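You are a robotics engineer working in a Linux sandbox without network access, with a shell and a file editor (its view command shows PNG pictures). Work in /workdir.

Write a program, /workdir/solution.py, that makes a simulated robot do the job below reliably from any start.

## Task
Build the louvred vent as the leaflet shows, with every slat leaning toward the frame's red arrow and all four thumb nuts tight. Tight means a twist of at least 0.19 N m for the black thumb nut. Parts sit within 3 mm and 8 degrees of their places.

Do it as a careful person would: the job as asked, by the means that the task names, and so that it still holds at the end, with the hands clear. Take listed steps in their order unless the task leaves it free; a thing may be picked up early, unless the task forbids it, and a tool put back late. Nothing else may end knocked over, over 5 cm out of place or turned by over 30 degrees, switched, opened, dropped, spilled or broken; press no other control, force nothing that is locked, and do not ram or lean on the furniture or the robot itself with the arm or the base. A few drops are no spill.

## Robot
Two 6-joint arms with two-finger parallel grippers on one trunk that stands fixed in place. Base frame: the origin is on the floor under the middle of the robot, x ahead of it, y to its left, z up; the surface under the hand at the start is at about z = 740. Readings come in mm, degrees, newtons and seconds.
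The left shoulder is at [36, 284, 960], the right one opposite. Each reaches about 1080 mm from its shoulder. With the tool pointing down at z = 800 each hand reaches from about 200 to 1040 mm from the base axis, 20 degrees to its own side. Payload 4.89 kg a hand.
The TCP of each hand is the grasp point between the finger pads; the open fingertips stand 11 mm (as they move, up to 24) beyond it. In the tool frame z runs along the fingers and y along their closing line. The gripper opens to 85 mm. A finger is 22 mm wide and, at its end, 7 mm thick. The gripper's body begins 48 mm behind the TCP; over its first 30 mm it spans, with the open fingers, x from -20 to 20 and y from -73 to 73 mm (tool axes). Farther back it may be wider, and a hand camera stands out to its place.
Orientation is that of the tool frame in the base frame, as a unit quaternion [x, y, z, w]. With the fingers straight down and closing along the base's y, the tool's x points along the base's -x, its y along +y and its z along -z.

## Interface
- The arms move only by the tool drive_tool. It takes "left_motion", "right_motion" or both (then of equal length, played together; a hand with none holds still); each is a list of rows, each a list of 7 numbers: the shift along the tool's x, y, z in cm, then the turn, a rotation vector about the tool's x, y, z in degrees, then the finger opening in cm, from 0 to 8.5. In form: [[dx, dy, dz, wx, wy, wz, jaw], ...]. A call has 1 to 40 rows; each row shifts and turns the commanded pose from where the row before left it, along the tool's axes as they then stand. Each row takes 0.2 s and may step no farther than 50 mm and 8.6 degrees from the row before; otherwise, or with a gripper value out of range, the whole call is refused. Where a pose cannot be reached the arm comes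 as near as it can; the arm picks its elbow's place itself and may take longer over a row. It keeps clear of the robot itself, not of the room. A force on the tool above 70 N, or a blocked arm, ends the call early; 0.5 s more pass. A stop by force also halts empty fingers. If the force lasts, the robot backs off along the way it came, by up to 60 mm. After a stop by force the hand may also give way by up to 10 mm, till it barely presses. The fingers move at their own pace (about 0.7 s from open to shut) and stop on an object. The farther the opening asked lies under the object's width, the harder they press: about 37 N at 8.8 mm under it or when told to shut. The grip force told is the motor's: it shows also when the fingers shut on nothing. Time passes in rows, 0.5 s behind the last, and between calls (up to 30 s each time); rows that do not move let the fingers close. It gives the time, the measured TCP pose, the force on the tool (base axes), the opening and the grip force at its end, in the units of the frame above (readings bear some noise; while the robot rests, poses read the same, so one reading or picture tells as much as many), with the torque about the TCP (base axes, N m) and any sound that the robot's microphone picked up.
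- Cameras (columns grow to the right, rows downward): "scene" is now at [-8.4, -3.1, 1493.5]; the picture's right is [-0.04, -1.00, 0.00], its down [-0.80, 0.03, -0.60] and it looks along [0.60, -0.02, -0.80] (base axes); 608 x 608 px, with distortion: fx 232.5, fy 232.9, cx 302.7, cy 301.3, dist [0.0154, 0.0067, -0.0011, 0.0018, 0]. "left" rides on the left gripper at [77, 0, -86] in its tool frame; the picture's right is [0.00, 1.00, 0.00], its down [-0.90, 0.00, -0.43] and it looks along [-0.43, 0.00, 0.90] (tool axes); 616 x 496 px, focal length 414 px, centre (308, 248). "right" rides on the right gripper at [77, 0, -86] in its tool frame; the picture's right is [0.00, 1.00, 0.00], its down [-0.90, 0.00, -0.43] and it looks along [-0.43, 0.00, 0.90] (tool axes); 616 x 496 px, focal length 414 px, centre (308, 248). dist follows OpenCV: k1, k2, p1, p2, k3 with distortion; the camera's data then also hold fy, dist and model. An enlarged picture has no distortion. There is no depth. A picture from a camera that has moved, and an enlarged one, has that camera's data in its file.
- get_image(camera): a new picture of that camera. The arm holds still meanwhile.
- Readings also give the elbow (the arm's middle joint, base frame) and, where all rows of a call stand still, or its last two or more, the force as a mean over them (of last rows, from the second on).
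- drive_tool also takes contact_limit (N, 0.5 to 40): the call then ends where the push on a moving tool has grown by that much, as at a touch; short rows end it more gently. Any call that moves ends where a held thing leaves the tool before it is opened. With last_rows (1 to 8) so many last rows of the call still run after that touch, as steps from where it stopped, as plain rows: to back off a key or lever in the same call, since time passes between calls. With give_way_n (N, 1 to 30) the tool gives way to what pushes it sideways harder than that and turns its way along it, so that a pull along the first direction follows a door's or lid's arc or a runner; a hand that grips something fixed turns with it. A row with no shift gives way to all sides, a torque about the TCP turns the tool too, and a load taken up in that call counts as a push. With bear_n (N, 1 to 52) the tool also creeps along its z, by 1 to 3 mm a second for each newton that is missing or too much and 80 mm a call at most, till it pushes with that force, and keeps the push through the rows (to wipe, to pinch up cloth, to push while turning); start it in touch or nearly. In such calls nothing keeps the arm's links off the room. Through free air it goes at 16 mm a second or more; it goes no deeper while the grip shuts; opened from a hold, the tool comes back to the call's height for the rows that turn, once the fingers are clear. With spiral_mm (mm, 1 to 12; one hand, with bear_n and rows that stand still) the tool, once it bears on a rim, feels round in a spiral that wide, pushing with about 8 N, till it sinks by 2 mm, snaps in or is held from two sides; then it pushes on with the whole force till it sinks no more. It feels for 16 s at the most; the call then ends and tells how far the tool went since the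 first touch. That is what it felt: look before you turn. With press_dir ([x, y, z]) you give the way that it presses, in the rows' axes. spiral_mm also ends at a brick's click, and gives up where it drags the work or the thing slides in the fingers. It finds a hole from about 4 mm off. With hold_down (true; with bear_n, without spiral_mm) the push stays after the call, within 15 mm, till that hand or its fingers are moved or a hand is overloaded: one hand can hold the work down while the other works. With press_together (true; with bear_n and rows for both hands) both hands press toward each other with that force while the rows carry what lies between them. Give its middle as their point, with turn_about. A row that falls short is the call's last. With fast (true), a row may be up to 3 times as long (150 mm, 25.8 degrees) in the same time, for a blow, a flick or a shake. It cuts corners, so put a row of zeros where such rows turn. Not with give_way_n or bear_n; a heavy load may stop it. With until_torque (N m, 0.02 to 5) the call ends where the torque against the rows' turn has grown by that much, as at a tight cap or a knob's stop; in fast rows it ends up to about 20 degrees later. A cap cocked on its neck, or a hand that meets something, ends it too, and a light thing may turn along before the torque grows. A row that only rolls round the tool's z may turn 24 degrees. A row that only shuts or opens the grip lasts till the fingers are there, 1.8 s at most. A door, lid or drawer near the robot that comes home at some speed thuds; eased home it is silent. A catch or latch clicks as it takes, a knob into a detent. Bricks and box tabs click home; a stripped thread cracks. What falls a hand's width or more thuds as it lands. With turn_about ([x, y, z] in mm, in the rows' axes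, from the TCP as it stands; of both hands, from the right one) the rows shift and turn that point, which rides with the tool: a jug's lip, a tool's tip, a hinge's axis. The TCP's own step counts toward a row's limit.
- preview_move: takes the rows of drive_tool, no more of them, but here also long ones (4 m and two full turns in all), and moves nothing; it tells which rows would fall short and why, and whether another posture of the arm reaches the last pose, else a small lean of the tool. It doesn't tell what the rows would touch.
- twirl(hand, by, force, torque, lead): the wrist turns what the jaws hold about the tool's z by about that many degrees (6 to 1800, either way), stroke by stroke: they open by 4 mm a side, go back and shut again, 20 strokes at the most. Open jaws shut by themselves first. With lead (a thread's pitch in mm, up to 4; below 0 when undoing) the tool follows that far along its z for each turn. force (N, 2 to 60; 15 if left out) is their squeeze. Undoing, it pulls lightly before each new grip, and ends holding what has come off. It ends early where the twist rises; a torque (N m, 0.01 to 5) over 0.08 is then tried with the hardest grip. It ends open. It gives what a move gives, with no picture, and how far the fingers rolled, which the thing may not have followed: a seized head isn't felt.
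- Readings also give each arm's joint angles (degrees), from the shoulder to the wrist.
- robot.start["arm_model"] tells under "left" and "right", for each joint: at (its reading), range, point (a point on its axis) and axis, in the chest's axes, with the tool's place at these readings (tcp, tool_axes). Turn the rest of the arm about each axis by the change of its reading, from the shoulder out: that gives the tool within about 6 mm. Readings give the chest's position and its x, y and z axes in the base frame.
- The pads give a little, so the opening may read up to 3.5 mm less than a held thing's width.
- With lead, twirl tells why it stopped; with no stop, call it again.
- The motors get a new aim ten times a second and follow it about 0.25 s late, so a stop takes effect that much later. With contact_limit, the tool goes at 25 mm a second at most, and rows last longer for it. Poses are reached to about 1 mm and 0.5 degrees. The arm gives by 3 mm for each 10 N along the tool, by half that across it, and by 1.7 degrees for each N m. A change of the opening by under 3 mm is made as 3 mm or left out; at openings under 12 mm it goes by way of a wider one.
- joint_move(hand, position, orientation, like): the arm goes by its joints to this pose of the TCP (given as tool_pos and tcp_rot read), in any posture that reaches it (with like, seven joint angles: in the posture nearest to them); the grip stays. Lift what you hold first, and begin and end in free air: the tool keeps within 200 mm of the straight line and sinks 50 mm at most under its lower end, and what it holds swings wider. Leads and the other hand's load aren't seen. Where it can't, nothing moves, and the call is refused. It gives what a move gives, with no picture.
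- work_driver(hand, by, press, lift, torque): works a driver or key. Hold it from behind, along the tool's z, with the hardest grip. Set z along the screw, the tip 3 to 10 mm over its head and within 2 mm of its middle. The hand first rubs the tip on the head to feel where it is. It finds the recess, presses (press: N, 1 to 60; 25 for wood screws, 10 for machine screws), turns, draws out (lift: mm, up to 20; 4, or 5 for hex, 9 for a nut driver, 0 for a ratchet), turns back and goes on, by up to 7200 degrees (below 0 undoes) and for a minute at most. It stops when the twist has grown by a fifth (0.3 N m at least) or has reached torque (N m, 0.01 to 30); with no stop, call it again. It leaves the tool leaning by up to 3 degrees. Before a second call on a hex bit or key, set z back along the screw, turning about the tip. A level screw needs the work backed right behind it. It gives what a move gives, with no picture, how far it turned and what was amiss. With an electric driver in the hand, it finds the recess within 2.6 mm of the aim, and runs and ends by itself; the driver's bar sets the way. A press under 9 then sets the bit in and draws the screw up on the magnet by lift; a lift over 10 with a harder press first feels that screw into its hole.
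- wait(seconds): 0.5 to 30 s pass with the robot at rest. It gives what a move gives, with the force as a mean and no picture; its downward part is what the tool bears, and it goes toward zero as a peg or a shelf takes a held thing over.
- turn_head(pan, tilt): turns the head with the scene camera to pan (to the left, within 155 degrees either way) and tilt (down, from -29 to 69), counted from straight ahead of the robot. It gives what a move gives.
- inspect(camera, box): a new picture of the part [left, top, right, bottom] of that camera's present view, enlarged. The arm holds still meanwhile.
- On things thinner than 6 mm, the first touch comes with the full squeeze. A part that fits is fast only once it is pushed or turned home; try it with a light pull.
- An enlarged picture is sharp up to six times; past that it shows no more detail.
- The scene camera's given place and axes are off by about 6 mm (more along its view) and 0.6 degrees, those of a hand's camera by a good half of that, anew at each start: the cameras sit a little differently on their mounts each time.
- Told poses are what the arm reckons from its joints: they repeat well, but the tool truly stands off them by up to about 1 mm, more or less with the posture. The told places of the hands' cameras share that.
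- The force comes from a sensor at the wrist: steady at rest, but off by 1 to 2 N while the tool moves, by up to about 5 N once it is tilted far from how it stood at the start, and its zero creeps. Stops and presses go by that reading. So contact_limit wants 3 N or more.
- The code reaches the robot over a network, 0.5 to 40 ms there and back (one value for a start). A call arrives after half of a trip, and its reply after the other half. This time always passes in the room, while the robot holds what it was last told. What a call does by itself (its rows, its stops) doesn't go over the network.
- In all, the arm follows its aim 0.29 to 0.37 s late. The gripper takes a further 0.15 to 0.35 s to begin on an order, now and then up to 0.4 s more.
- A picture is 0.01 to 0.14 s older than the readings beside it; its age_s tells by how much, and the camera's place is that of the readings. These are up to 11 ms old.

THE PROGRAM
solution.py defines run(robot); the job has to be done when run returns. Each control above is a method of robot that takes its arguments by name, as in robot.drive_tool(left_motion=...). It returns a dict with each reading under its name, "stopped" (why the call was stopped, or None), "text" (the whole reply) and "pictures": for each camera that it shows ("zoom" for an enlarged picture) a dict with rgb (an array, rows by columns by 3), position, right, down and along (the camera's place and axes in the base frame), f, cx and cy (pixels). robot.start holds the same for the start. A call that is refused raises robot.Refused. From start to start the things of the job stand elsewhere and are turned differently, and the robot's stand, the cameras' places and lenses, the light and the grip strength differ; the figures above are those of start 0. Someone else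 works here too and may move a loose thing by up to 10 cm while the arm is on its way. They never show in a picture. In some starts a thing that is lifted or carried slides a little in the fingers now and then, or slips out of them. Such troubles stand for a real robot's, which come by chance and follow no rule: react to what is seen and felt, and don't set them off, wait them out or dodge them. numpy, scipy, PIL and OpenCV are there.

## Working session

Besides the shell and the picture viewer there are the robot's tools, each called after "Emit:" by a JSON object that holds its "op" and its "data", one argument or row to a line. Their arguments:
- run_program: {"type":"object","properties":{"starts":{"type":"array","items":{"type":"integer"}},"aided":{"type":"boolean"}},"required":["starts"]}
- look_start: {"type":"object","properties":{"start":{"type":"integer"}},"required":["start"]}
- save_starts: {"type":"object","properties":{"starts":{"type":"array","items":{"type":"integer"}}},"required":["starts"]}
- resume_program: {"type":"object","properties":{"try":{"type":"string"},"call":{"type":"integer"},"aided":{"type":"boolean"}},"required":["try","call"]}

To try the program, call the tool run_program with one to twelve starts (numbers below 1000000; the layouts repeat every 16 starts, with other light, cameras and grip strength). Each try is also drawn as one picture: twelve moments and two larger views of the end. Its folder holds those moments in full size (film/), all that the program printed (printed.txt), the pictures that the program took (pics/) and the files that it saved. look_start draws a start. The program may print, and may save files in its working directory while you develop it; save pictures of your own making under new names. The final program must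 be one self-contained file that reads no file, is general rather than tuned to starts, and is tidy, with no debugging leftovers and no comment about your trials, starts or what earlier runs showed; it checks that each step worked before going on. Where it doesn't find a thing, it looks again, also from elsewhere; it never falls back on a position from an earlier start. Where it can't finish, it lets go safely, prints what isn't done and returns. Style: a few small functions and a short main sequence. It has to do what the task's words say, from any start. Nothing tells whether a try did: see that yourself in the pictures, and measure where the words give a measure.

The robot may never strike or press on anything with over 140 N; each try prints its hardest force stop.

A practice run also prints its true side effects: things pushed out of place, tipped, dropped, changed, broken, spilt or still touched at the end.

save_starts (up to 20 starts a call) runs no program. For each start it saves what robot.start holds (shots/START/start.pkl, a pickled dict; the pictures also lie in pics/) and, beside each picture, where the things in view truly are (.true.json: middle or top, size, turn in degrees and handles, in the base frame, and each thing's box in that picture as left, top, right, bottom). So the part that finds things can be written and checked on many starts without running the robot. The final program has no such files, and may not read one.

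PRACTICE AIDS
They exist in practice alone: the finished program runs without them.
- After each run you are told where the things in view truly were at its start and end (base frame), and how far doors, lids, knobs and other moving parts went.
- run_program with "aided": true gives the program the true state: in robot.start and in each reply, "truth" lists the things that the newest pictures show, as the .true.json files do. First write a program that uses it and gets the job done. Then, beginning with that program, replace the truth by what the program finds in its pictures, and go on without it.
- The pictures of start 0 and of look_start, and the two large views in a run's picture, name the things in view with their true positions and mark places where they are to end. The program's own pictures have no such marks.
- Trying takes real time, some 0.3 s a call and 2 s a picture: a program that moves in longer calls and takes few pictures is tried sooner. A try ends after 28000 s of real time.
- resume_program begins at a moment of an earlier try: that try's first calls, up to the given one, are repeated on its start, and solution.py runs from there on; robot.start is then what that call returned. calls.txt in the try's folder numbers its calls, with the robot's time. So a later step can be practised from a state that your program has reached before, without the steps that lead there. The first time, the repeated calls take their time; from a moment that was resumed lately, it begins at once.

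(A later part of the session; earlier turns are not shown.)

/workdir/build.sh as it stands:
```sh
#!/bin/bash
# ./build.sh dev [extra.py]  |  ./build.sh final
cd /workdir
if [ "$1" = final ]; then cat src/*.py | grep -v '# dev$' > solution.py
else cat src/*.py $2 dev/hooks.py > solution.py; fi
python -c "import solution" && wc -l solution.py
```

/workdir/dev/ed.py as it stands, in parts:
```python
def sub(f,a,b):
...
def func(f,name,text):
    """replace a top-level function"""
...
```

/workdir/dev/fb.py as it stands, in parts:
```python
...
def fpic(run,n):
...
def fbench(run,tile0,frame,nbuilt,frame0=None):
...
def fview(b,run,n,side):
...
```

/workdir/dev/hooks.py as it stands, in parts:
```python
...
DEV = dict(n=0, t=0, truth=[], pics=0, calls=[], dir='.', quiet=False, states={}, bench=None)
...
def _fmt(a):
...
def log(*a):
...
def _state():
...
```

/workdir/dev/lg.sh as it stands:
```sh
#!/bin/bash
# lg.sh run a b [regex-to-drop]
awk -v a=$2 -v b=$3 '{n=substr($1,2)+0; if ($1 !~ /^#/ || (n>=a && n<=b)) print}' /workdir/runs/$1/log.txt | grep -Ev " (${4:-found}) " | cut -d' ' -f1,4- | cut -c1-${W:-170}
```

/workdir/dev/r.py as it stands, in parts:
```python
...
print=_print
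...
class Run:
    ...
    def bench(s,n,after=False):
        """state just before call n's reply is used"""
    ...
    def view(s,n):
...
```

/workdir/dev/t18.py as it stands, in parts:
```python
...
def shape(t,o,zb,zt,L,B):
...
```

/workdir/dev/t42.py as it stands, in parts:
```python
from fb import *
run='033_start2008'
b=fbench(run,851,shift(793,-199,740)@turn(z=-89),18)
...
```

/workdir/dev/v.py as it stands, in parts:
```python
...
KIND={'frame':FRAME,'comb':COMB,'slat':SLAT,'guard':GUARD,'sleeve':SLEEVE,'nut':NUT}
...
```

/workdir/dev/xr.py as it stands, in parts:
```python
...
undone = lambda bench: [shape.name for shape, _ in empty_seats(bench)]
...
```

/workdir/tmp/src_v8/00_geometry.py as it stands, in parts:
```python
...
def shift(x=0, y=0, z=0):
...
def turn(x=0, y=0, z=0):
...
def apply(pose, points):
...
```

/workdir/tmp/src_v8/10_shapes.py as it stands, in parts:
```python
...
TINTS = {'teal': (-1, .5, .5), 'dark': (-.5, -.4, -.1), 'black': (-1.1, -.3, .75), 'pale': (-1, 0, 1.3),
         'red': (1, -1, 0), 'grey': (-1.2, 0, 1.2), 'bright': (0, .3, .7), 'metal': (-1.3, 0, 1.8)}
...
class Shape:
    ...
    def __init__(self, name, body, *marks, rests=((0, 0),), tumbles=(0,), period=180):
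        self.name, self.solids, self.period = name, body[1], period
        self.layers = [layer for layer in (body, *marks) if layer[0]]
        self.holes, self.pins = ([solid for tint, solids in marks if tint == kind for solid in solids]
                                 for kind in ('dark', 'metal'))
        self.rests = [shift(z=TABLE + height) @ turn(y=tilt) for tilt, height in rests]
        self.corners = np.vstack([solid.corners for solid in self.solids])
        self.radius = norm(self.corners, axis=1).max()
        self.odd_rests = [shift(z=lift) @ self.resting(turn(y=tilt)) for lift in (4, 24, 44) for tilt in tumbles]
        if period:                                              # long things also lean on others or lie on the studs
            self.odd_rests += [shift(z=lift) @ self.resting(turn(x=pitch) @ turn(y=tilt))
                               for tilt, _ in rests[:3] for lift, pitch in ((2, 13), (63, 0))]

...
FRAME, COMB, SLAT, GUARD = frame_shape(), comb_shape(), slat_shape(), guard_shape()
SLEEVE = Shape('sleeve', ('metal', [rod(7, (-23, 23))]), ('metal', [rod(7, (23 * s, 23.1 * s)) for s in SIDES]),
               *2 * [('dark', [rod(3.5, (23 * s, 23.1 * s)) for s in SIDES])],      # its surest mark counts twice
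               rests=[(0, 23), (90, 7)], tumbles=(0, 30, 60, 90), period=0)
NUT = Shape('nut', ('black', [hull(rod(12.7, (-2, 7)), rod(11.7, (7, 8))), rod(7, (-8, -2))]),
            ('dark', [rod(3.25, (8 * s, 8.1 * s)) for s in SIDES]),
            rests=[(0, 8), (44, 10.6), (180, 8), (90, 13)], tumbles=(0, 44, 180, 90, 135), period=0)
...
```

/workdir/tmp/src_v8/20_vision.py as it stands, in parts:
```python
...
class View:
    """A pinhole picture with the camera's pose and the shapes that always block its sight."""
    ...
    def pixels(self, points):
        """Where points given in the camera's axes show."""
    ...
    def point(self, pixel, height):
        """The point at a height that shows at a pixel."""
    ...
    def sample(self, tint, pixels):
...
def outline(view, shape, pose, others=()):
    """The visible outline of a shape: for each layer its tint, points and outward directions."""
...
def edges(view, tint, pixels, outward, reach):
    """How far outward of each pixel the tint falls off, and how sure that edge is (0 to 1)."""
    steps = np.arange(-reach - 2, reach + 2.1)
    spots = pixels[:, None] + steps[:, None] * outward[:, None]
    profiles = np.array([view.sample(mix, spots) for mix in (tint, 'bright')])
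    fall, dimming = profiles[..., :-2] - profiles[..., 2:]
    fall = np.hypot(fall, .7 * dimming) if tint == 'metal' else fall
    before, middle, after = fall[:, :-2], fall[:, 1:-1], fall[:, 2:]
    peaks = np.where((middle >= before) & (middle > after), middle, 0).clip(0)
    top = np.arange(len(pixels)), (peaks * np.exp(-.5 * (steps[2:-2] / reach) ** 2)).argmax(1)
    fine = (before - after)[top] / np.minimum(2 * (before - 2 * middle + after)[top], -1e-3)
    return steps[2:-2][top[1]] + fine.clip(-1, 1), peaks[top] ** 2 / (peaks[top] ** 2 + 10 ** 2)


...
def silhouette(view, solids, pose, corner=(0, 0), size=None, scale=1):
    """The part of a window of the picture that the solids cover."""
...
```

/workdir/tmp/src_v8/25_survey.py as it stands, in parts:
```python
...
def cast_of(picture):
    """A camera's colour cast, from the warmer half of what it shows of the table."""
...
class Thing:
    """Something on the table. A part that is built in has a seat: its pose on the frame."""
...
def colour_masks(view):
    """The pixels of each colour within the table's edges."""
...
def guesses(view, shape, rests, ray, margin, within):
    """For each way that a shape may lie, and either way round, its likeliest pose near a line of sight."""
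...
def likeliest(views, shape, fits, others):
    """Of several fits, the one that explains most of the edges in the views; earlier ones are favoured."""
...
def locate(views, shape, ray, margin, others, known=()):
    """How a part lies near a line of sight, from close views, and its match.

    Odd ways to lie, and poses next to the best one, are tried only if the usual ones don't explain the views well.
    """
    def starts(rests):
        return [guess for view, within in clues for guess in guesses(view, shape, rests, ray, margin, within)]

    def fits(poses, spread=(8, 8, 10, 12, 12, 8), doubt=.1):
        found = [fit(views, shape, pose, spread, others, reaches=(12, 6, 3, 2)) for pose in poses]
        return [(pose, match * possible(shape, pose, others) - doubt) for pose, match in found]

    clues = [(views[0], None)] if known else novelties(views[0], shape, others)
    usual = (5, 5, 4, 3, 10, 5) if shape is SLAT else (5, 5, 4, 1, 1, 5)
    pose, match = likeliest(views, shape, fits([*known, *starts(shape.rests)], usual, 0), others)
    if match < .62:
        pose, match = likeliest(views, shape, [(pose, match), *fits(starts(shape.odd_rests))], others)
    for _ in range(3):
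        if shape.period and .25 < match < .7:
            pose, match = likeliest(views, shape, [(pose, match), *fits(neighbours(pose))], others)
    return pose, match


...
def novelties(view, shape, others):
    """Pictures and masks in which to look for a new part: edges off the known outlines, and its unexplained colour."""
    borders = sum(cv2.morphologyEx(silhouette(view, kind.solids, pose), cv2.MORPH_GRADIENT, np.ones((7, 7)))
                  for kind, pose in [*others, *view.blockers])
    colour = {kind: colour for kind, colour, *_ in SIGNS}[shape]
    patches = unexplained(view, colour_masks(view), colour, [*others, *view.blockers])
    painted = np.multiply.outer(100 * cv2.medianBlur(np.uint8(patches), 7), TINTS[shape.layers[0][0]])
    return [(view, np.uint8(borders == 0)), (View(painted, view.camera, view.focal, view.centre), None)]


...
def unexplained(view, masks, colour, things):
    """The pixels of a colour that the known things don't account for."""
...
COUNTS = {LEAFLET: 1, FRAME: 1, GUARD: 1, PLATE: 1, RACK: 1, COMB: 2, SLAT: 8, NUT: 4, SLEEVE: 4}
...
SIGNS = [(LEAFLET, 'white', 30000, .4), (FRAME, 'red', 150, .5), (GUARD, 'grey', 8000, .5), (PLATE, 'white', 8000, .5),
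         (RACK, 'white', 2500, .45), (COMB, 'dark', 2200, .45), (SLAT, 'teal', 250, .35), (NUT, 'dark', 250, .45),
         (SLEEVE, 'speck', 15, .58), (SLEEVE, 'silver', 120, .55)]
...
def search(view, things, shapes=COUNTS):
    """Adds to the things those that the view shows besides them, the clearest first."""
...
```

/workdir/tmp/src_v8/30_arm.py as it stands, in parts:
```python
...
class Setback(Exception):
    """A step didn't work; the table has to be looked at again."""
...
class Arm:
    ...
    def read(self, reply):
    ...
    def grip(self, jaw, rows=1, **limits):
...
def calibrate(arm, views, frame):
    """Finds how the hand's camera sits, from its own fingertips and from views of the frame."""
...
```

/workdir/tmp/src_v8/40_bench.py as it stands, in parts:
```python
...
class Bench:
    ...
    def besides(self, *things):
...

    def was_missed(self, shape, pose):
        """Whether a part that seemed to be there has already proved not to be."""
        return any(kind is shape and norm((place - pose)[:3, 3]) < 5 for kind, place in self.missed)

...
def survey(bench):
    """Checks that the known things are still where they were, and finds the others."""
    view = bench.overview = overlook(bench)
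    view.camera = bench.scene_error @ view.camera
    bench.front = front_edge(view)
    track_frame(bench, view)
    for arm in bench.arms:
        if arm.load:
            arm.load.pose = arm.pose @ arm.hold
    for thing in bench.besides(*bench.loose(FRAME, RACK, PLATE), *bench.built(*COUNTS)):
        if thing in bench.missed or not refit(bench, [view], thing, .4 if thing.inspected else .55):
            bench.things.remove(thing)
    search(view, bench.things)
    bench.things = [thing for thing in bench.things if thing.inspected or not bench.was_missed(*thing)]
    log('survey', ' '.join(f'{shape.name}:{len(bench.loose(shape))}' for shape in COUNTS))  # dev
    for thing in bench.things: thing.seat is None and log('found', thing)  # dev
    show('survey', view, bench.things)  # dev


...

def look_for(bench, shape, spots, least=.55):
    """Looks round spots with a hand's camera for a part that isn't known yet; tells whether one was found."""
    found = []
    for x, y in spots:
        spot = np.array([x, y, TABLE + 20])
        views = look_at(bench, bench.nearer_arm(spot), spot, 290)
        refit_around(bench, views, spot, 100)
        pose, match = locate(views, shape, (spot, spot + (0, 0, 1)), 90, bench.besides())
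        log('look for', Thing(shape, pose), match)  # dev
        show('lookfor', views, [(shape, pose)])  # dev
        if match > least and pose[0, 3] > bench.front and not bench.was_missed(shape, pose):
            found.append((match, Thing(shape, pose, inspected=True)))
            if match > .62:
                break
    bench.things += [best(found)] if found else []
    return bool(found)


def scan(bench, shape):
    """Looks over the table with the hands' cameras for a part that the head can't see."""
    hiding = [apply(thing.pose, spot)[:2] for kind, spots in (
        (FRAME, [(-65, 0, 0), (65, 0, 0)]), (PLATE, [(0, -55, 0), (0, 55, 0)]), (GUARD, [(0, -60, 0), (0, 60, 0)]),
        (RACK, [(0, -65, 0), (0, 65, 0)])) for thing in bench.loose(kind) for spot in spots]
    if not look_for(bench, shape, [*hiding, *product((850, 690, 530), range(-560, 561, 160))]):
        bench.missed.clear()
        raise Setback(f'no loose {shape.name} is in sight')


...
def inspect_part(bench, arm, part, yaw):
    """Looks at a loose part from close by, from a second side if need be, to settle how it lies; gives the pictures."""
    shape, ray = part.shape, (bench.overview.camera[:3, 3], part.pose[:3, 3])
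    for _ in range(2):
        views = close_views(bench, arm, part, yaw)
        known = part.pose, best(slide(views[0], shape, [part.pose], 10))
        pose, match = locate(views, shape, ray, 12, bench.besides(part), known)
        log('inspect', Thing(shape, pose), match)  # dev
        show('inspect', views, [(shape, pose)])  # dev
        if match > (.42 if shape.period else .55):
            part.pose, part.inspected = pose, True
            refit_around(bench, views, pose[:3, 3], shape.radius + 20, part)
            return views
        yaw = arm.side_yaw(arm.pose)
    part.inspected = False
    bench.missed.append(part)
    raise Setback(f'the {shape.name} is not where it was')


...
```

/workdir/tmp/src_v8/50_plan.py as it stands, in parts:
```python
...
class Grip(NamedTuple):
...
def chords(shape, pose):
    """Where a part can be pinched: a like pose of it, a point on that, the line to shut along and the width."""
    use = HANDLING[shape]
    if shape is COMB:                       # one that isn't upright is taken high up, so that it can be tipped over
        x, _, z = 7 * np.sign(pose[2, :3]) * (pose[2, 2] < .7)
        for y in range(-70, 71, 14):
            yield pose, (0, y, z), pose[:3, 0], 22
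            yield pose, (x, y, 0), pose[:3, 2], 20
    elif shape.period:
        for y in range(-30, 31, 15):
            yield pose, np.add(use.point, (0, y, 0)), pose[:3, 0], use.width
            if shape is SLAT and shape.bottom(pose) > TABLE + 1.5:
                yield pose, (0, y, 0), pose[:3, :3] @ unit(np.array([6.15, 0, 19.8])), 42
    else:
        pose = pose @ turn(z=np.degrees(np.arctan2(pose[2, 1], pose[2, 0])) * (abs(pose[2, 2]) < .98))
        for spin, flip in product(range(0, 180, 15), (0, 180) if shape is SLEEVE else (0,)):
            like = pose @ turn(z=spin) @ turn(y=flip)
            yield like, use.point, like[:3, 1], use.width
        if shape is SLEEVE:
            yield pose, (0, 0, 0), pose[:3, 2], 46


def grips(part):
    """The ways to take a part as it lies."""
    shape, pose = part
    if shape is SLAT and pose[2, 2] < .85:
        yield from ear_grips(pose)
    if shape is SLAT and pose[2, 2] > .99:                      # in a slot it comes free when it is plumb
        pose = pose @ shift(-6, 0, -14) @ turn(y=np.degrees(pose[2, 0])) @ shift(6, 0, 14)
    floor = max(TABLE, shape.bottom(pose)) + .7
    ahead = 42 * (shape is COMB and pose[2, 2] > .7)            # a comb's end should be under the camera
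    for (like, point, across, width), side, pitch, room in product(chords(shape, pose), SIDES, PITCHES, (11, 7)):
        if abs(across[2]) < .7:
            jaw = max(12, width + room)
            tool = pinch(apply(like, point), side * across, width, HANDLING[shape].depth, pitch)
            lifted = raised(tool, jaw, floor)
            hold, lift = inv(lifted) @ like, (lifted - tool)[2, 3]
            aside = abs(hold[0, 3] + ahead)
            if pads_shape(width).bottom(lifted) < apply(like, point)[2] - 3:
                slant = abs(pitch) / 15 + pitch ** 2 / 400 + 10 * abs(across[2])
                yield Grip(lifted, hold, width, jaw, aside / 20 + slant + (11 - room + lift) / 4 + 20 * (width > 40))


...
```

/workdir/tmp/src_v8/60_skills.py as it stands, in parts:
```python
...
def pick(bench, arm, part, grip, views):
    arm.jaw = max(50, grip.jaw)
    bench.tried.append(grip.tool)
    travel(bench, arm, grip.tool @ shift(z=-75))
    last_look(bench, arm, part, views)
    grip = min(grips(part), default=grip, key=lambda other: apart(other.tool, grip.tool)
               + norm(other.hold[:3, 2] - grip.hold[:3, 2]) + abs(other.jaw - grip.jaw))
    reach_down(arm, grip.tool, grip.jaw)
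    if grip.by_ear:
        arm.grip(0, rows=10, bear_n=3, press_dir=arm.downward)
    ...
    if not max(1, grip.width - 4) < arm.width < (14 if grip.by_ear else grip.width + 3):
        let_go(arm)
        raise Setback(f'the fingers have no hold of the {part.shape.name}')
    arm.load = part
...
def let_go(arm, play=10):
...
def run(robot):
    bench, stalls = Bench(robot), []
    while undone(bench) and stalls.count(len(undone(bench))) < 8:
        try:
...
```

```bash
cd /workdir; python - <<'E'
from PIL import Image
a=Image.open('runs/032_start302/v0120_lookfor.jpg'); b=Image.open('runs/032_start302/v0129_survey.jpg').crop((200,330,1432,800))
m=Image.new('RGB',(1232,496+470)); m.paste(a,(0,0)); m.paste(b,(0,496)); m.save('tmp/m.png')
E
cd dev; grep -E "look for comb \[(5|60)" ../runs/032_start302/log.txt | cut -c1-150 | head
```

```text
#90 176s c81 look for comb [553.1  15.6 750.6] yaw 163.8 tilt 89.7 pitch -0.3 (true [0.9 0.4 0.4] y-106 t90) 0.64
#120 262s c145 look for comb [583.3  93.7 751.1] yaw 166.1 tilt -180.0 pitch -0.1 (true [-0.3  0.3 -0.1] y-104 t90) 0.47
#225 690s c461 look for comb [603.3 173.2 751.5] yaw 165.9 tilt 90.1 pitch -0.1 0.29
#230 714s c475 look for comb [600.7 164.8 751.1] yaw 166.0 tilt 90.1 pitch -0.2 0.26
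#255 811s c550 look for comb [585.2  15.5 750.6] yaw 165.9 tilt -0.0 pitch 0.1 0.32
#260 835s c564 look for comb [583.4  93.9 750.2] yaw 165.9 tilt 179.9 pitch 0.1 (true [-0.4  0.1  0.8] y-104 t90) 0.48
#264 854s c579 look for comb [586.9 123.9 753. ] yaw 166.0 tilt -159.5 pitch -0.1 0.35
#268 872s c590 look for comb [598.3 306.1 802.7] yaw -6.3 tilt 42.3 pitch -5.6 0.10
#272 888s c603 look for comb [604.5 537.8 769.7] yaw -90.8 tilt 81.9 pitch -5.2 0.39
#377 1261s c866 look for comb [603.3 173.6 751.2] yaw 165.9 tilt 90.0 pitch -0.1 0.30
```

View /workdir/tmp/m.png

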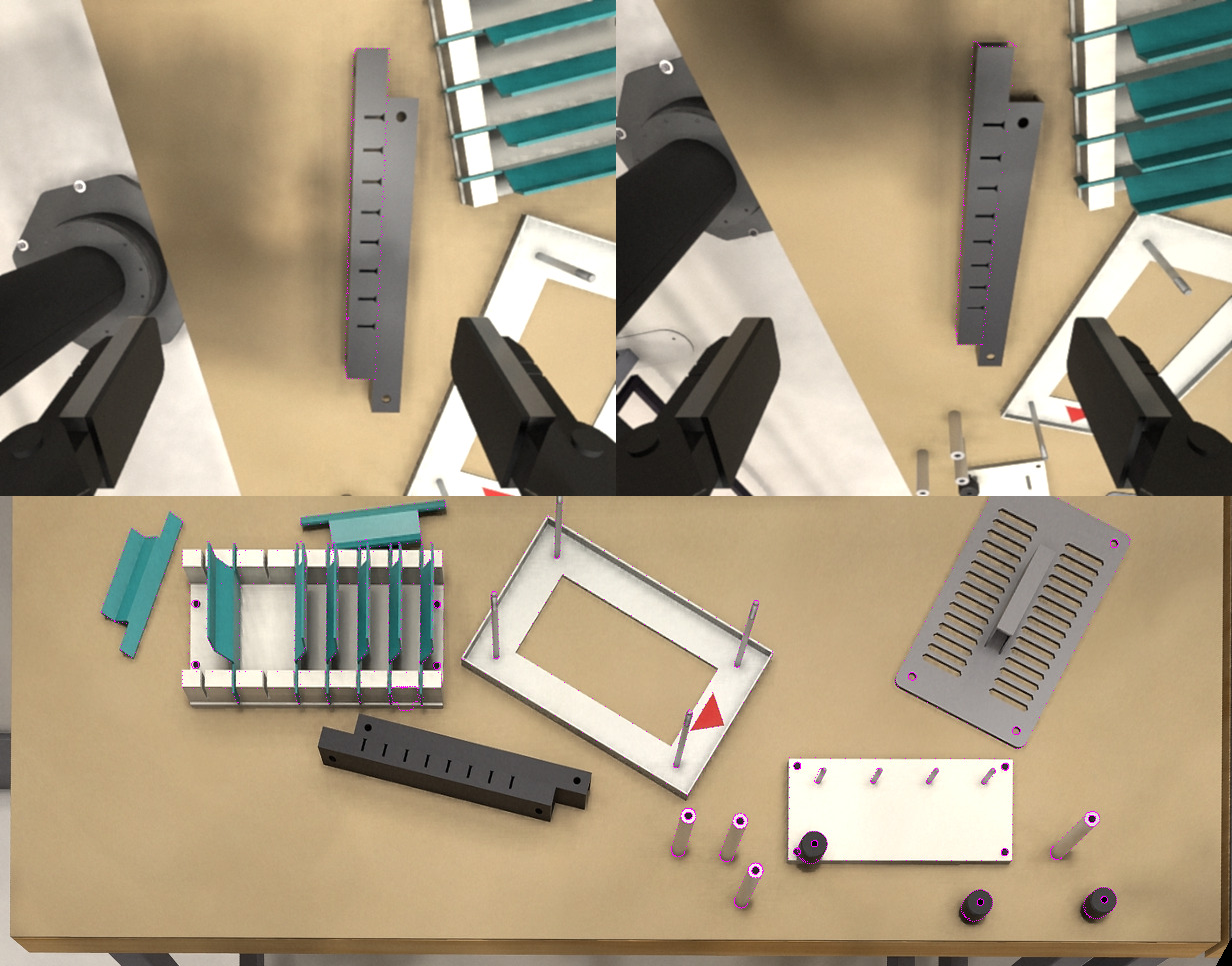

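```bash
cd /workdir/dev; export OMP_NUM_THREADS=1 PYTHONPATH=.:$PYTHONPATH; cat > t43.py <<'E'
# replay the look at each drop spot (forced-drop runs) and compare with the truth
from r import *
import re
V.DEV['quiet']=True; V.show=lambda *a:None
names=sys.argv[1].split(','); runs=sorted(glob.glob('/workdir/runs/0*/log.txt'))
for f in runs[int(sys.argv[2])::2]:
    s=f.split('/')[3]; T=open(f).read().split('\n')
    if int(s[:3])<24: continue
    cases=[]
    for i,l in enumerate(T):
        if 'has slipped out' in l and l.split()[-4] in names:
            nx=[k for k in T[i+1:i+4] if ' look for ' in k]; cases+=nx[:1]
    if not cases: continue
    try: r=Run(s)
    except Exception: continue
    for l in cases:
        n=int(l.split()[0][1:]); shape={k.name:k for k in COUNTS}[l.split()[5]]; m=n-1
        while r.calls[m][0]!='get_image': m-=1
        try: v0=r.view(m)[2]; b,arm,v1=r.view(n)
        except Exception as e: continue
        spot=v0.camera[:3,3]+290*(v0.camera@turn(z=-90)@turn(y=4))[:3,2]; out=[]
        V.look_at=lambda *a,**k:[v0,v1]; V.log=lambda *a:out.append(a); look_for(b,shape,[spot[:2]])
        print(s[:3],s[9:],n,V._fmt(out[0][1]),'%.2f'%out[0][2],flush=True)
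E
(python t43.py sleeve,nut 0 > ../tmp/a0.txt & python t43.py sleeve,nut 1 > ../tmp/a1.txt; wait); sort ../tmp/a0.txt ../tmp/a1.txt > ../tmp/base_small.txt; wc -l ../tmp/base_small.txt; awk '$NF<.62' ../tmp/base_small.txt
```

```text
29 ../tmp/base_small.txt
031 1018 483 nut [688.7 -91.6 748. ] yaw 0.0 tilt 0.0 pitch 0.0 0.00
032 202 822 nut [632.5 -82.7 810.5] yaw -0.9 tilt 149.4 pitch -5.5 (true [ 1.5 -0.3 -4.5] y-157 t0) 0.37
032 500 653 nut [616.7 -53.3 785.7] yaw -0.4 tilt 0.4 pitch -4.9 0.36
032 503 589 sleeve [ 608.9 -108.2  747.9] yaw 6.7 tilt 90.0 pitch 0.0 (true [10.1  0.2 -1.9] y91 t90) 0.46
```

```bash
cd /workdir/dev; export OMP_NUM_THREADS=1 PYTHONPATH=.:$PYTHONPATH; cat ed.py; python - <<'E'
from ed import *
sub('10','for lift in (4, 24, 44) for tilt in tumbles','for lift in (4, 26, 52) for tilt in tumbles')
sub('25','''    if match < .62:
        pose, match = likeliest(views, shape, [(pose, match), *fits(starts(shape.odd_rests))], others)
''','''    if match < .62:
        odd = fits([pose], doubt=.04) + fits(starts(shape.odd_rests))
        pose, match = likeliest(views, shape, [(pose, match), *odd], others)
''')
sub('25','''    patches = unexplained(view, colour_masks(view), colour, [*others, *view.blockers])
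    painted = np.multiply.outer(100 * cv2.medianBlur(np.uint8(patches), 7), TINTS[shape.layers[0][0]])
''','''    patches = cv2.medianBlur(np.uint8(unexplained(view, colour_masks(view), colour, [*others, *view.blockers])), 7)
    if shape is NUT:                                            # the guard's slots are as dark, but narrower
        patches = cv2.morphologyEx(patches, cv2.MORPH_OPEN, np.ones((13, 13)))
    painted = np.multiply.outer(100 * patches, TINTS[shape.layers[0][0]])
''')
E
cat > cmp.sh <<'E'
(python t43.py $1 0 > ../tmp/a0.txt & python t43.py $1 1 > ../tmp/a1.txt; wait); sort ../tmp/a0.txt ../tmp/a1.txt > ../tmp/new_$2.txt
paste -d'|' ../tmp/base_$2.txt ../tmp/new_$2.txt | awk -F'|' '{n=split($1,a," "); m=split($2,b," "); d=a[n]-b[m]; if (d>.03||d<-.03||b[m]<.55) print $2, "was", a[n]}'
E
bash cmp.sh sleeve,nut small; grep " 505 " ../tmp/new_small.txt
```

```text
def sub(f,a,b):
    import glob
    f=glob.glob(f'/workdir/src/{f}*')[0] if not '/' in str(f) else f
    s=open(f).read(); assert s.count(a)==1,(f,a,s.count(a)); open(f,'w').write(s.replace(a,b))
def func(f,name,text):
    """replace a top-level function"""
    import glob,re
    f=glob.glob(f'/workdir/src/{f}*')[0]; s=open(f).read()
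    m=re.search(r'^def '+name+r'\(.*?(?=\n\n\n|\n*\Z)',s,re.S|re.M); assert m,name
    open(f,'w').write(s[:m.start()]+text.strip('\n')+s[m.end():] if text.strip() else s[:m.start()-3]+s[m.end():])
031 1018 483 nut [688.7 -91.6 748. ] yaw 0.0 tilt 0.0 pitch 0.0 0.00 was 0.00
032 202 822 nut [ 672.4 -106.9  785. ] yaw -0.2 tilt -178.7 pitch 0.5 0.46 was 0.37
032 500 653 nut [639.9  29.9 804.1] yaw -98.7 tilt 87.7 pitch -0.9 0.39 was 0.36
032 503 589 sleeve [689.7 -52.9 764. ] yaw 95.4 tilt 85.8 pitch 0.6 0.48 was 0.46
028 505 354 sleeve [ 685.3 -209.8  792.5] yaw 94.2 tilt 18.0 pitch 1.9 (true [-1.3  6.8 -1.5] y111 t3) 0.66
028 505 523 sleeve [616.   35.  746.3] yaw -174.9 tilt 90.0 pitch 0.0 (true [ 0.   1.  -0.3] y-85 t90) 0.67
032 505 353 sleeve [ 689.2 -243.6  765. ] yaw 0.2 tilt 0.1 pitch -0.0 (true [-0.2  0.6  0. ] y-148 t0) 0.87
032 505 433 sleeve [ 639.5 -110.2  749.6] yaw -0.8 tilt 90.0 pitch 0.0 0.66
```

```bash
cd /workdir/dev; export OMP_NUM_THREADS=1 PYTHONPATH=.:$PYTHONPATH; cat > t44.py <<'E'
from r import *
ims=[]
for a in sys.argv[1:]:
    s,n,k=a.split(':'); n=int(n); r=Run(s); shape=KIND[k]; m=n-1
    while r.calls[m][0]!='get_image': m-=1
    v0=r.view(m)[2]; b,arm,v1=r.view(n); spot=v0.camera[:3,3]+290*(v0.camera@turn(z=-90)@turn(y=4))[:3,2]
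    (_,w),(p,_)=V.novelties(v0,shape,b.besides()); im=v0.rgb.clip(0,255).astype('u1'); a=im.copy(); a[w==0]//=3; c=im//2; c[abs(p.rgb).sum(2)>0]=255,255,0
    for view,within,col,img in (v0,w,(255,0,0),a),(p,None,(255,0,0),c):
        for g in guesses(view,shape,shape.rests+shape.odd_rests,(spot,spot+(0,0,1)),90,within): cv2.circle(img,tuple(map(int,v0.pixels(apply(inv(v0.camera),g[:3,3])))),3,col,-1)
    ims.append(np.hstack([a,c])[:400])
Image.fromarray(np.vstack(ims)).save('../tmp/m.png')
E
python t44.py 032_start202:822:nut 032_start500:653:nut 032_start505:433:sleeve
```

```text
(no output)
```

View /workdir/tmp/m.png

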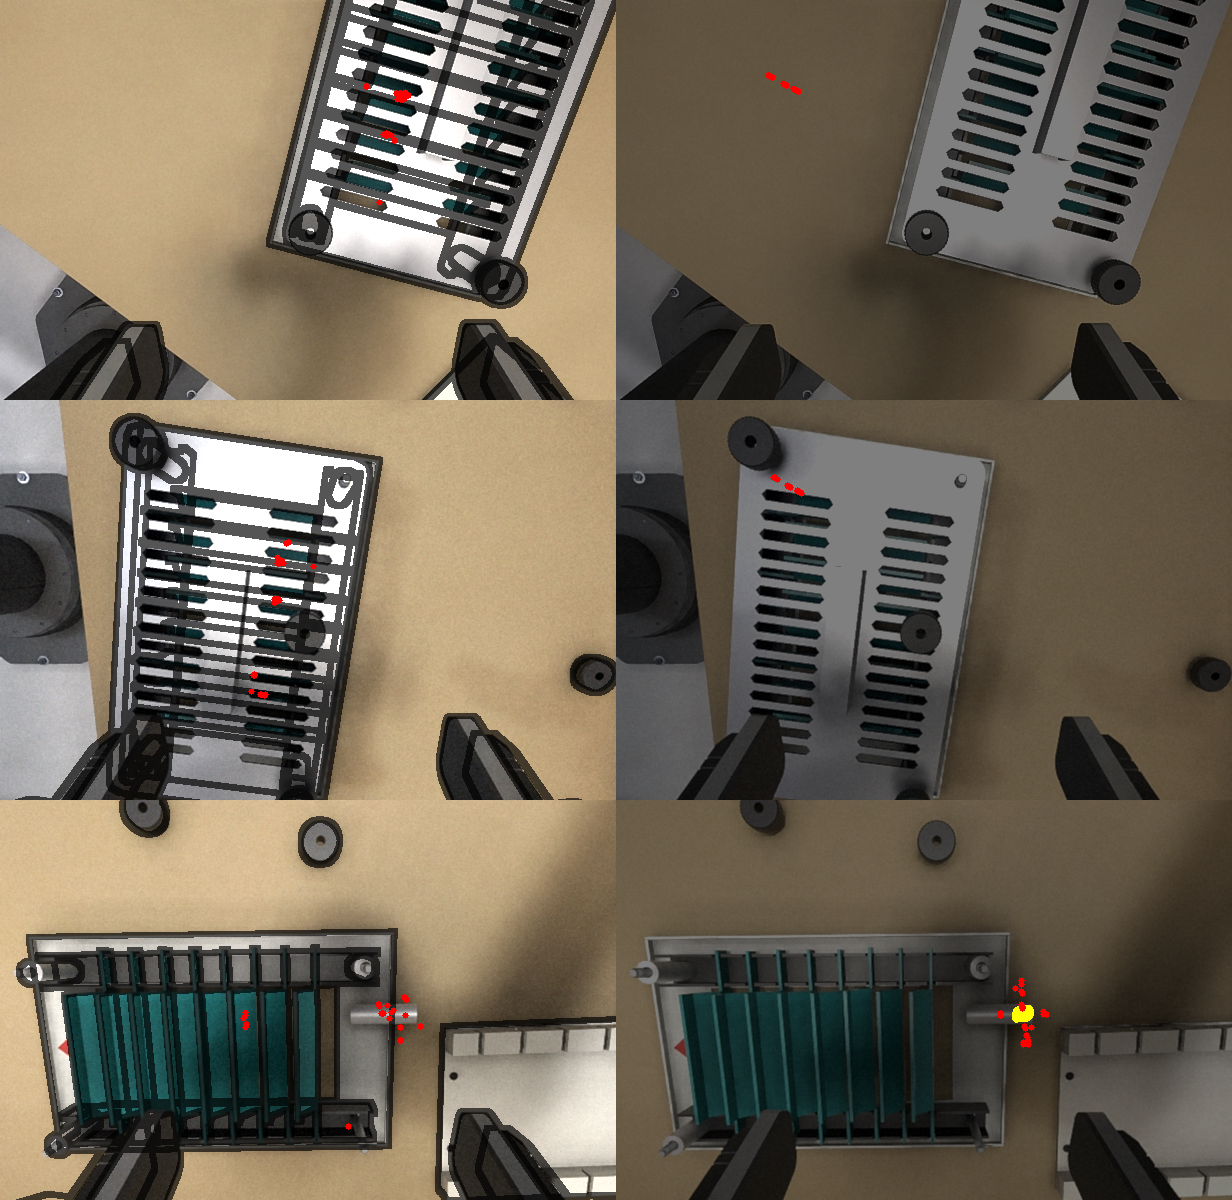

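```bash
cd /workdir/dev; export OMP_NUM_THREADS=1 PYTHONPATH=.:$PYTHONPATH; python - <<'E'
from ed import *
func('25','novelties','''
def novelties(view, shape, others):
    """Pictures and masks in which to look for a new part: edges off the known outlines, and its unexplained colour."""
    known, rgb = [*others, *view.blockers], view.rgb
    if shape is NUT:                                            # the guard's slots and what is under them are left out
        known = [thing for thing in known if thing[0] not in (COMB, SLAT, SLEEVE)]
        rgb = cv2.morphologyEx(rgb, cv2.MORPH_CLOSE, cv2.getStructuringElement(cv2.MORPH_ELLIPSE, (15, 15)))
    borders = sum(cv2.morphologyEx(silhouette(view, kind.solids, pose), cv2.MORPH_GRADIENT, np.ones((7, 7)))
                  for kind, pose in known)
    patches = unexplained(view, colour_masks(view), {kind: colour for kind, colour, *_ in SIGNS}[shape], known)
    painted = np.multiply.outer(100 * cv2.medianBlur(np.uint8(patches), 7), TINTS[shape.layers[0][0]])
    return [(View(picture, view.camera, view.focal, view.centre), within)
            for picture, within in ((rgb, np.uint8(borders == 0)), (painted, None))]
''')
E
bash cmp.sh sleeve,nut small; cat > t45.py <<'E'
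from r import *
s,n,k=sys.argv[1].split(':'); n=int(n); r=Run(s); shape=KIND[k]; m=n-1
while r.calls[m][0]!='get_image': m-=1
v0=r.view(m)[2]; b,arm,v1=r.view(n); spot=v0.camera[:3,3]+290*(v0.camera@turn(z=-90)@turn(y=4))[:3,2]
L=V.likeliest
def lk(views,shape,fits,others):
    rows=[]
    for i,(pose,match) in enumerate(fits):
        seen,whole=(sum(len(p) for view in views for _,p,_ in outline(view,shape,pose,h)) for h in(others,()))
        rows.append(((match*min(1,2.5*seen/(whole+1))-.3)*seen**.7,i,V._fmt(Thing(shape,pose)),round(match,2),seen,whole))
    for x in sorted(rows,reverse=True)[:5]: print('%.1f'%x[0],*x[1:])
    print(); return L(views,shape,fits,others)
V.likeliest=lk; V.look_at=lambda *a,**k:[v0,v1]; look_for(b,shape,[spot[:2]])
E
python t45.py 032_start505:433:sleeve
```

```text
031 1018 483 nut [587.3 -54.2 781.7] yaw 0.1 tilt 0.1 pitch -10.0 0.27 was 0.00
032 202 822 nut [634.2 -82.9 806. ] yaw -0.6 tilt -0.3 pitch 0.1 (true [-0.2 -0.1  0. ] y-157 t0) 0.75 was 0.37
032 500 653 nut [648.9 -21.7 800.6] yaw 0.2 tilt -0.5 pitch 1.4 0.55 was 0.36
032 503 589 sleeve [689.7 -52.9 764. ] yaw 95.4 tilt 85.8 pitch 0.6 0.48 was 0.46
11.5 2 sleeve [ 639.5 -110.2  749.6] yaw -0.8 tilt 90.0 pitch 0.0 0.66 140 260
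7.3 1 sleeve [642.   -8.7 750. ] yaw -97.9 tilt 90.2 pitch -0.0 (true [2.  0.7 3. ] y-28 t77) 0.45 250 253
0.6 0 sleeve [725.6 -33.7 761.3] yaw 0.1 tilt -0.0 pitch 0.0 0.32 213 283
-3.3 4 sleeve [646.8  23.1 747.1] yaw -94.9 tilt 90.0 pitch 0.0 0.22 206 256
-3.4 3 sleeve [640.   1. 760.] yaw 0.1 tilt -0.0 pitch 0.1 (true [ 4. -9. -7.] y-28 t77) 0.23 250 299

#433 0s c2 look for sleeve [ 639.5 -110.2  749.6] yaw -0.8 tilt 90.0 pitch 0.0 0.66
```

```bash
cd /workdir/dev; export OMP_NUM_THREADS=1 PYTHONPATH=.:$PYTHONPATH; python - <<'E'
from ed import *
sub('20','''    fall = np.hypot(fall, .7 * dimming) if tint == 'metal' else fall
''','''    if tint == 'metal':
        fall = np.hypot(fall, .7 * dimming) * (view.sample('teal', spots[:, :-2]) < 25)
''')
E
bash cmp.sh sleeve,nut small; python t45.py 032_start505:433:sleeve | tail -8; W=150 ./lg.sh 031_start1018 470 520 | grep -E "look|PRINT|survey"
```

```text
028 505 354 sleeve [ 682.7 -203.3  791.1] yaw -14.7 tilt 6.7 pitch -3.4 (true [ 1.3  0.3 -0.1] y111 t3) 0.74 was 0.66
031 1018 483 nut [587.3 -54.2 781.7] yaw 0.1 tilt 0.1 pitch -10.0 0.27 was 0.00
032 202 822 nut [634.2 -82.9 806. ] yaw -0.6 tilt -0.3 pitch 0.1 (true [-0.2 -0.1  0. ] y-157 t0) 0.75 was 0.37
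032 500 653 nut [648.9 -21.7 800.6] yaw 0.2 tilt -0.5 pitch 1.4 0.55 was 0.36
032 503 589 sleeve [ 609.1 -111.7  748. ] yaw 0.8 tilt 90.0 pitch 0.0 (true [ 9.9  3.7 -2. ] y91 t90) 0.49 was 0.46
032 505 433 sleeve [643.7  -8.7 754. ] yaw 91.6 tilt 75.2 pitch 2.2 (true [ 0.3  0.7 -1. ] y-28 t77) 0.54 was 0.66

10.2 6 sleeve [643.7  -8.7 754. ] yaw 91.6 tilt 75.2 pitch 2.2 (true [ 0.3  0.7 -1. ] y-28 t77) 0.54 212 215
10.0 27 sleeve [643.7  -8.7 754. ] yaw 91.5 tilt 75.2 pitch 2.3 (true [ 0.3  0.7 -1. ] y-28 t77) 0.54 212 215
7.3 0 sleeve [642.   -8.7 750. ] yaw -97.9 tilt 90.2 pitch -0.0 (true [2.  0.7 3. ] y-28 t77) 0.45 250 253
4.8 1 sleeve [640.6 -10.2 755.6] yaw -103.6 tilt 90.8 pitch -0.2 (true [ 3.4  2.2 -2.6] y-28 t77) 0.4 251 257
4.0 7 sleeve [641.9  -9.  751.9] yaw -97.1 tilt 96.1 pitch -0.1 (true [2.1 1.  1.1] y-28 t77) 0.39 244 246

#433 0s c13 look for sleeve [643.7  -8.7 754. ] yaw 91.6 tilt 75.2 pitch 2.2 (true [ 0.3  0.7 -1. ] y-28 t77) 0.54
#476 PRINT Looking again: the nut has slipped out
#483 look for nut [699.7 -95.2 748. ] yaw 0.0 tilt 0.0 pitch 0.0 0.00
#492 survey leaflet:1 frame:1 guard:0 pin plate:1 rack:1 comb:0 slat:0 nut:4 sleeve:0
#500 survey leaflet:1 frame:1 guard:0 pin plate:1 rack:1 comb:0 slat:0 nut:4 sleeve:0
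#506 last look nut [ 656.3 -582.8  748.6] yaw -0.6 tilt -0.5 pitch -0.3 0.84
```

```bash
cd /workdir/dev; export OMP_NUM_THREADS=1 PYTHONPATH=.:$PYTHONPATH; python - <<'E'
from ed import *
sub('50','''        for spin, flip in product(range(0, 180, 15), (0, 180) if shape is SLEEVE else (0,)):
            like = pose @ turn(z=spin) @ turn(y=flip)
            yield like, use.point, like[:3, 1], use.width
        if shape is SLEEVE:
            yield pose, (0, 0, 0), pose[:3, 2], 46
''','''        for spin, flip, x in product(range(0, 180, 15), (0, 180) if shape is SLEEVE else (0,), (0, -6, 6)):
            like = pose @ turn(z=spin) @ turn(y=flip)
            yield like, np.add(use.point, (x, 0, 0)), like[:3, 1], use.width
        yield pose, (0, 0, 0), pose[:3, 2], round(np.ptp(shape.corners[:, 2]))
''')
sub('50','''            aside = abs(hold[0, 3] + ahead)
''','''            aside = abs(hold[0, 3] + ahead) / 20 + (0 if shape.period else abs(point[0]) / 2)
''')
sub('50','Grip(lifted, hold, width, jaw, aside / 20 + slant','Grip(lifted, hold, width, jaw, aside + slant')
E
python t24.py 032_start204:530; python t42.py 2>&1 | grep -E "plan|front"
```

```text
== 032_start204:530 sleeve
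#530 0s c1 sleeve [844.1 -31.3 762.7] yaw -0.2 tilt -0.5 pitch 0.0 m0.83 (true [-1.1  0.3  0.3] y161 t0)
#530 0s c1 sleeve [601.  -14.4 764.8] yaw -0.3 tilt 0.2 pitch -0.3 (true [0.  0.4 0.2] y-33 t0)
#530 0s c2 plan 2.17 [sleeve [844.1 -31.3 762.7] yaw -0.2 tilt -0.5 pitch 0.0 m0.83 (true [-1.1  0.3  0.3] y161 t0) right [-0.13 -0.   29.28] [ 0.  0. -1.] [14 25 0.01 False]]
   0.9s
#530 0s c2    goal 0.40 sleeve [599.7   8.4 767. ] yaw -108.9 tilt 0.0 pitch 0.0 (true [  1.3 -22.4  -2. ] y-33 t0) [ 0.    0.01 -1.  ]
#530 0s c21 plan 10.46 [sleeve [601.  -14.4 764.8] yaw -0.3 tilt 0.2 pitch -0.3 (true [0.  0.4 0.2] y-33 t0) left [ 6.03  0.   29.27] [-0.   -0.01 -1.  ] [14 25 3.36 False]]
   18.9s
#530 0s c21    goal 0.39 sleeve [599.7   8.4 767. ] yaw -123.9 tilt 0.0 pitch 0.0 (true [  1.3 -22.4  -2. ] y-33 t0) [ 0.  0. -1.]
free spots 0.4s
front 533.7954906732899
#0 0s c8 plan 84.86 [nut [ 950.4 -316.8  751.1] yaw -30.6 tilt 90.0 pitch 0.0 m0.80 right [ 0.    0.   17.25] [ 0.13  0.22 -0.97] [16 23 2.57 False]]
#0 0s c10 plan 85.03 [nut [ 950.4 -316.7  751. ] yaw -30.6 tilt 89.9 pitch 0.0 m0.80 right [-0.    0.   17.25] [ 0.13  0.22 -0.97] [16 23 2.57 False]]
#0 0s c13 plan 83.61 [nut [ 950.5 -316.8  750.7] yaw -31.2 tilt 89.9 pitch 0.0 m0.80 right [ 0.    0.   17.25] [ 0.14  0.22 -0.97] [16 23 2.59 False]]
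```

```bash
cd /workdir/dev; export OMP_NUM_THREADS=1 PYTHONPATH=.:$PYTHONPATH; python - <<'E'
from ed import *
sub('40','''    def was_missed(self, shape, pose):
        """Whether a part that seemed to be there has already proved not to be."""
        return any(''','''    def misses(self, shape, pose):
        """How often a part that seemed to be there has proved not to be."""
        return sum(''')
sub('40','not bench.was_missed(*thing)]','not bench.misses(*thing)]')
sub('40','def look_for(bench, shape, spots, least=.55):','def look_for(bench, shape, spots, least):')
sub('40','''        if match > least and pose[0, 3] > bench.front and not bench.was_missed(shape, pose):
            found.append((match, Thing(shape, pose, inspected=True)))
            if match > .62:
''','''        if match > least and pose[0, 3] > bench.front:
            match -= .12 * bench.misses(shape, pose)
            found.append((match, Thing(shape, pose, inspected=True)))
            if match > .62:
''')
sub('40','''    if not look_for(bench, shape, [*hiding, *product((850, 690, 530), range(-560, 561, 160))]):
        bench.missed.clear()
''','''    doubtful = [pose[:2, 3] for kind, pose in bench.missed if kind is shape]
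    if not look_for(bench, shape, [*doubtful, *hiding, *product((850, 690, 530), range(-560, 561, 160))], .45):
''')
sub('40','(.42 if shape.period else .55)','(.42 if shape.period else .47)')
sub('60','''        let_go(arm)
        raise Setback(f'the fingers have no hold''','''        if arm.width < 1 and not grip.by_ear:
            bench.missed.append(part)
        let_go(arm)
        raise Setback(f'the fingers have no hold''')
sub('60','len(undone(bench))) < 8:','len(undone(bench))) < 10:')
E
cat > mkres2.py <<'E'
# adds the state of a final-build run to xr.py
from fb import *
import base64,zlib,re
run='033_start2008'; F=shift(793,-199,740)@turn(z=-89)
b=fbench(run,851,F,18)
for arm,ns in zip(b.arms,((15,17,20),(24,27,30))): print(calibrate(arm,[fview(b,run,n,arm.side) for n in ns],F)[1])
V.DEV['bench']=b; st=V._state()
s=open('xr.py').read(); m=re.search(r"b64decode\((b'.*?')\)",s); saved=pickle.loads(zlib.decompress(base64.b64decode(eval(m[1]))))
saved[1290]=(st,{k:cast_of(fpic(run,k)) for k in('scene','left','right')},{},780); print(list(saved))
open('xr.py','w').write(s.replace(m[1],repr(base64.b64encode(zlib.compress(pickle.dumps(saved))))))
E
python mkresume.py 032_start204:526 032_start500:684 032_start505:442; python mkres2.py | tail -3; grep -E " 12[89][0-9]\.[0-9] s drive" ../runs/033_start2008/calls.txt; cd ..; ./build.sh dev dev/xr.py; grep -rn "no hold" runs/03[12]*/log.txt -B1 | grep gripped | awk '{print $5}' | tr '\n' ' '
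```

```text
032_start204:526 inspect 930.3
032_start500:684 get_image 1157.7
032_start505:442 inspect 784.2
#0 0s c6 calibrated right [-2.86 -0.44 -2.88  0.01 -0.09 -0.1   0.82 -0.62 -0.01  0.   -0.   -0.22] 0.88
0.8826756946099868
[930, 1158, 784, 1290]
780 1281.6 s drive_tool
782 1283.2 s drive_tool
784 1288.1 s drive_tool
793 1294.2 s drive_tool
795 1295.6 s drive_tool
1777 solution.py
0.0 0.0 0.0 0.0 0.0 0.0 0.0 0.0 0.0 
```

Emit:
{"op": "resume_program", "data": {
  "try": "033_start2008",
  "call": 784,
  "aided": true
}}

```text
start 2008: the program ran to its end; ended at 2172 s after 410 calls; force stops 0; side effects: vent nut on the floor; picture: runs/034_start2008/film.png
truly, at the start (base frame, mm): vent frame middle [793.0, -199.0, 771.0], turned -89.0 degrees; slotted comb middle [612.0, 231.0, 750.0], turned -81.0 degrees; slotted comb middle [678.0, 124.0, 750.0], turned -93.0 degrees; louvre slat middle [825.0, 227.0, 769.0], turned 90.0 degrees; louvre slat middle [713.0, 87.0, 744.0], turned 175.0 degrees; louvre slat middle [825.0, 167.0, 769.0], turned 90.0 degrees; louvre slat middle [825.0, 123.0, 769.0], turned -90.0 degrees; louvre slat middle [825.0, 93.0, 769.0], turned -90.0 degrees; louvre slat middle [825.0, 63.0, 769.0], turned -90.0 degrees; louvre slat middle [802.0, 297.0, 744.0], turned 107.0 degrees; louvre slat middle [825.0, 3.0, 769.0], turned -90.0 degrees; spacer sleeve middle [593.0, -200.0, 763.0], turned -146.0 degrees; spacer sleeve middle [660.0, -659.0, 763.0], turned 34.0 degrees; spacer sleeve middle [616.0, -241.0, 763.0], turned 127.0 degrees; spacer sleeve middle [630.0, -155.0, 763.0], turned -28.0 degrees; finger guard middle [836.0, -501.0, 751.0], turned -74.0 degrees
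truly, at the end (base frame, mm): vent frame middle [793.0, -199.0, 771.0], turned -89.0 degrees; slotted comb middle [734.0, -201.0, 752.0], turned 91.0 degrees; slotted comb middle [850.0, -198.0, 752.0], turned 91.0 degrees; louvre slat middle [794.0, -280.0, 768.0], turned -89.0 degrees; louvre slat middle [790.0, -154.0, 768.0], turned -89.0 degrees; louvre slat middle [794.0, -259.0, 768.0], turned -89.0 degrees; louvre slat middle [792.0, -238.0, 768.0], turned -89.0 degrees; louvre slat middle [793.0, -217.0, 768.0], turned -89.0 degrees; louvre slat middle [792.0, -196.0, 768.0], turned -89.0 degrees; louvre slat middle [792.0, -175.0, 768.0], turned -89.0 degrees; louvre slat middle [790.0, -133.0, 768.0], turned -89.0 degrees; spacer sleeve middle [736.0, -305.0, 767.0], turned 158.0 degrees; finger guard middle [793.0, -199.0, 801.0], turned -89.0 degrees; black thumb nut middle [737.0, -305.0, 806.0], turned 84.0 degrees; black thumb nut middle [394.0, 168.0, 12.0], turned -151.0 degrees; black thumb nut middle [733.0, -97.0, 806.0], turned -151.0 degrees
#23 Looking again: nothing bears the nut where it was to be set down
#37 Looking again: nothing bears the nut where it was to be set down
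#50 Looking again: nothing bears the nut where it was to be set down
#63 Looking again: nothing bears the nut where it was to be set down
#77 Looking again: nothing bears the nut where it was to be set down
#92 Looking again: nothing bears the nut where it was to be set down
#105 Looking again: nothing bears the nut where it was to be set down
#115 Looking again: the nut has slipped out
#265 Looking again: no loose nut is in sight
#409 Looking again: no loose nut is in sight
#410 Not done: 1 x nut.
```

Emit:
{"op": "resume_program", "data": {
  "try": "032_start204",
  "call": 526,
  "aided": true
}}

```text
start 204: the program ran to its end; ended at 1053 s after 39 calls; force stops 0; side effects: none; picture: runs/035_start204/film.png
truly, at the start (base frame, mm): vent frame middle [672.0, -35.0, 771.0], turned -174.0 degrees; slotted comb middle [611.0, 348.0, 750.0], turned 80.0 degrees; slotted comb middle [674.0, 255.0, 750.0], turned -88.0 degrees; louvre slat middle [935.0, 447.0, 744.0], turned -10.0 degrees; louvre slat middle [825.0, 347.0, 769.0], turned 90.0 degrees; louvre slat middle [740.0, 463.0, 744.0], turned 124.0 degrees; louvre slat middle [825.0, 273.0, 769.0], turned -90.0 degrees; louvre slat middle [825.0, 243.0, 769.0], turned -90.0 degrees; louvre slat middle [710.0, 288.0, 744.0], turned -178.0 degrees; louvre slat middle [825.0, 183.0, 769.0], turned -90.0 degrees; louvre slat middle [801.0, 122.0, 747.0], turned 119.0 degrees; spacer sleeve middle [637.0, -316.0, 769.0], turned -42.0 degrees; spacer sleeve middle [843.0, -31.0, 763.0], turned 161.0 degrees; spacer sleeve middle [577.0, -363.0, 763.0], turned -48.0 degrees; spacer sleeve middle [677.0, -259.0, 769.0], turned 64.0 degrees; finger guard middle [899.0, -384.0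, 751.0], turned -164.0 degrees
truly, at the end (base frame, mm): vent frame middle [699.0, -56.0, 771.0], turned 176.0 degrees; slotted comb middle [695.0, -114.0, 752.0], turned 176.0 degrees; slotted comb middle [703.0, 3.0, 752.0], turned 176.0 degrees; louvre slat middle [619.0, -50.0, 768.0], turned 176.0 degrees; louvre slat middle [766.0, -60.0, 768.0], turned 176.0 degrees; louvre slat middle [661.0, -54.0, 768.0], turned 176.0 degrees; louvre slat middle [745.0, -58.0, 768.0], turned 176.0 degrees; louvre slat middle [724.0, -56.0, 768.0], turned 176.0 degrees; louvre slat middle [682.0, -54.0, 768.0], turned 176.0 degrees; louvre slat middle [703.0, -54.0, 768.0], turned 176.0 degrees; louvre slat middle [640.0, -51.0, 768.0], turned 176.0 degrees; spacer sleeve middle [600.0, 9.0, 767.0], turned -172.0 degrees; spacer sleeve middle [843.0, -31.0, 763.0], turned 161.0 degrees; spacer sleeve middle [807.0, -4.0, 767.0], turned 11.0 degrees; spacer sleeve middle [592.0, -107.0, 767.0], turned -152.0 degrees; finger guard middle [899.0, -384.0, 751.0], turned -164.0 degrees
#39 The vent is built and its nuts are tight.
```

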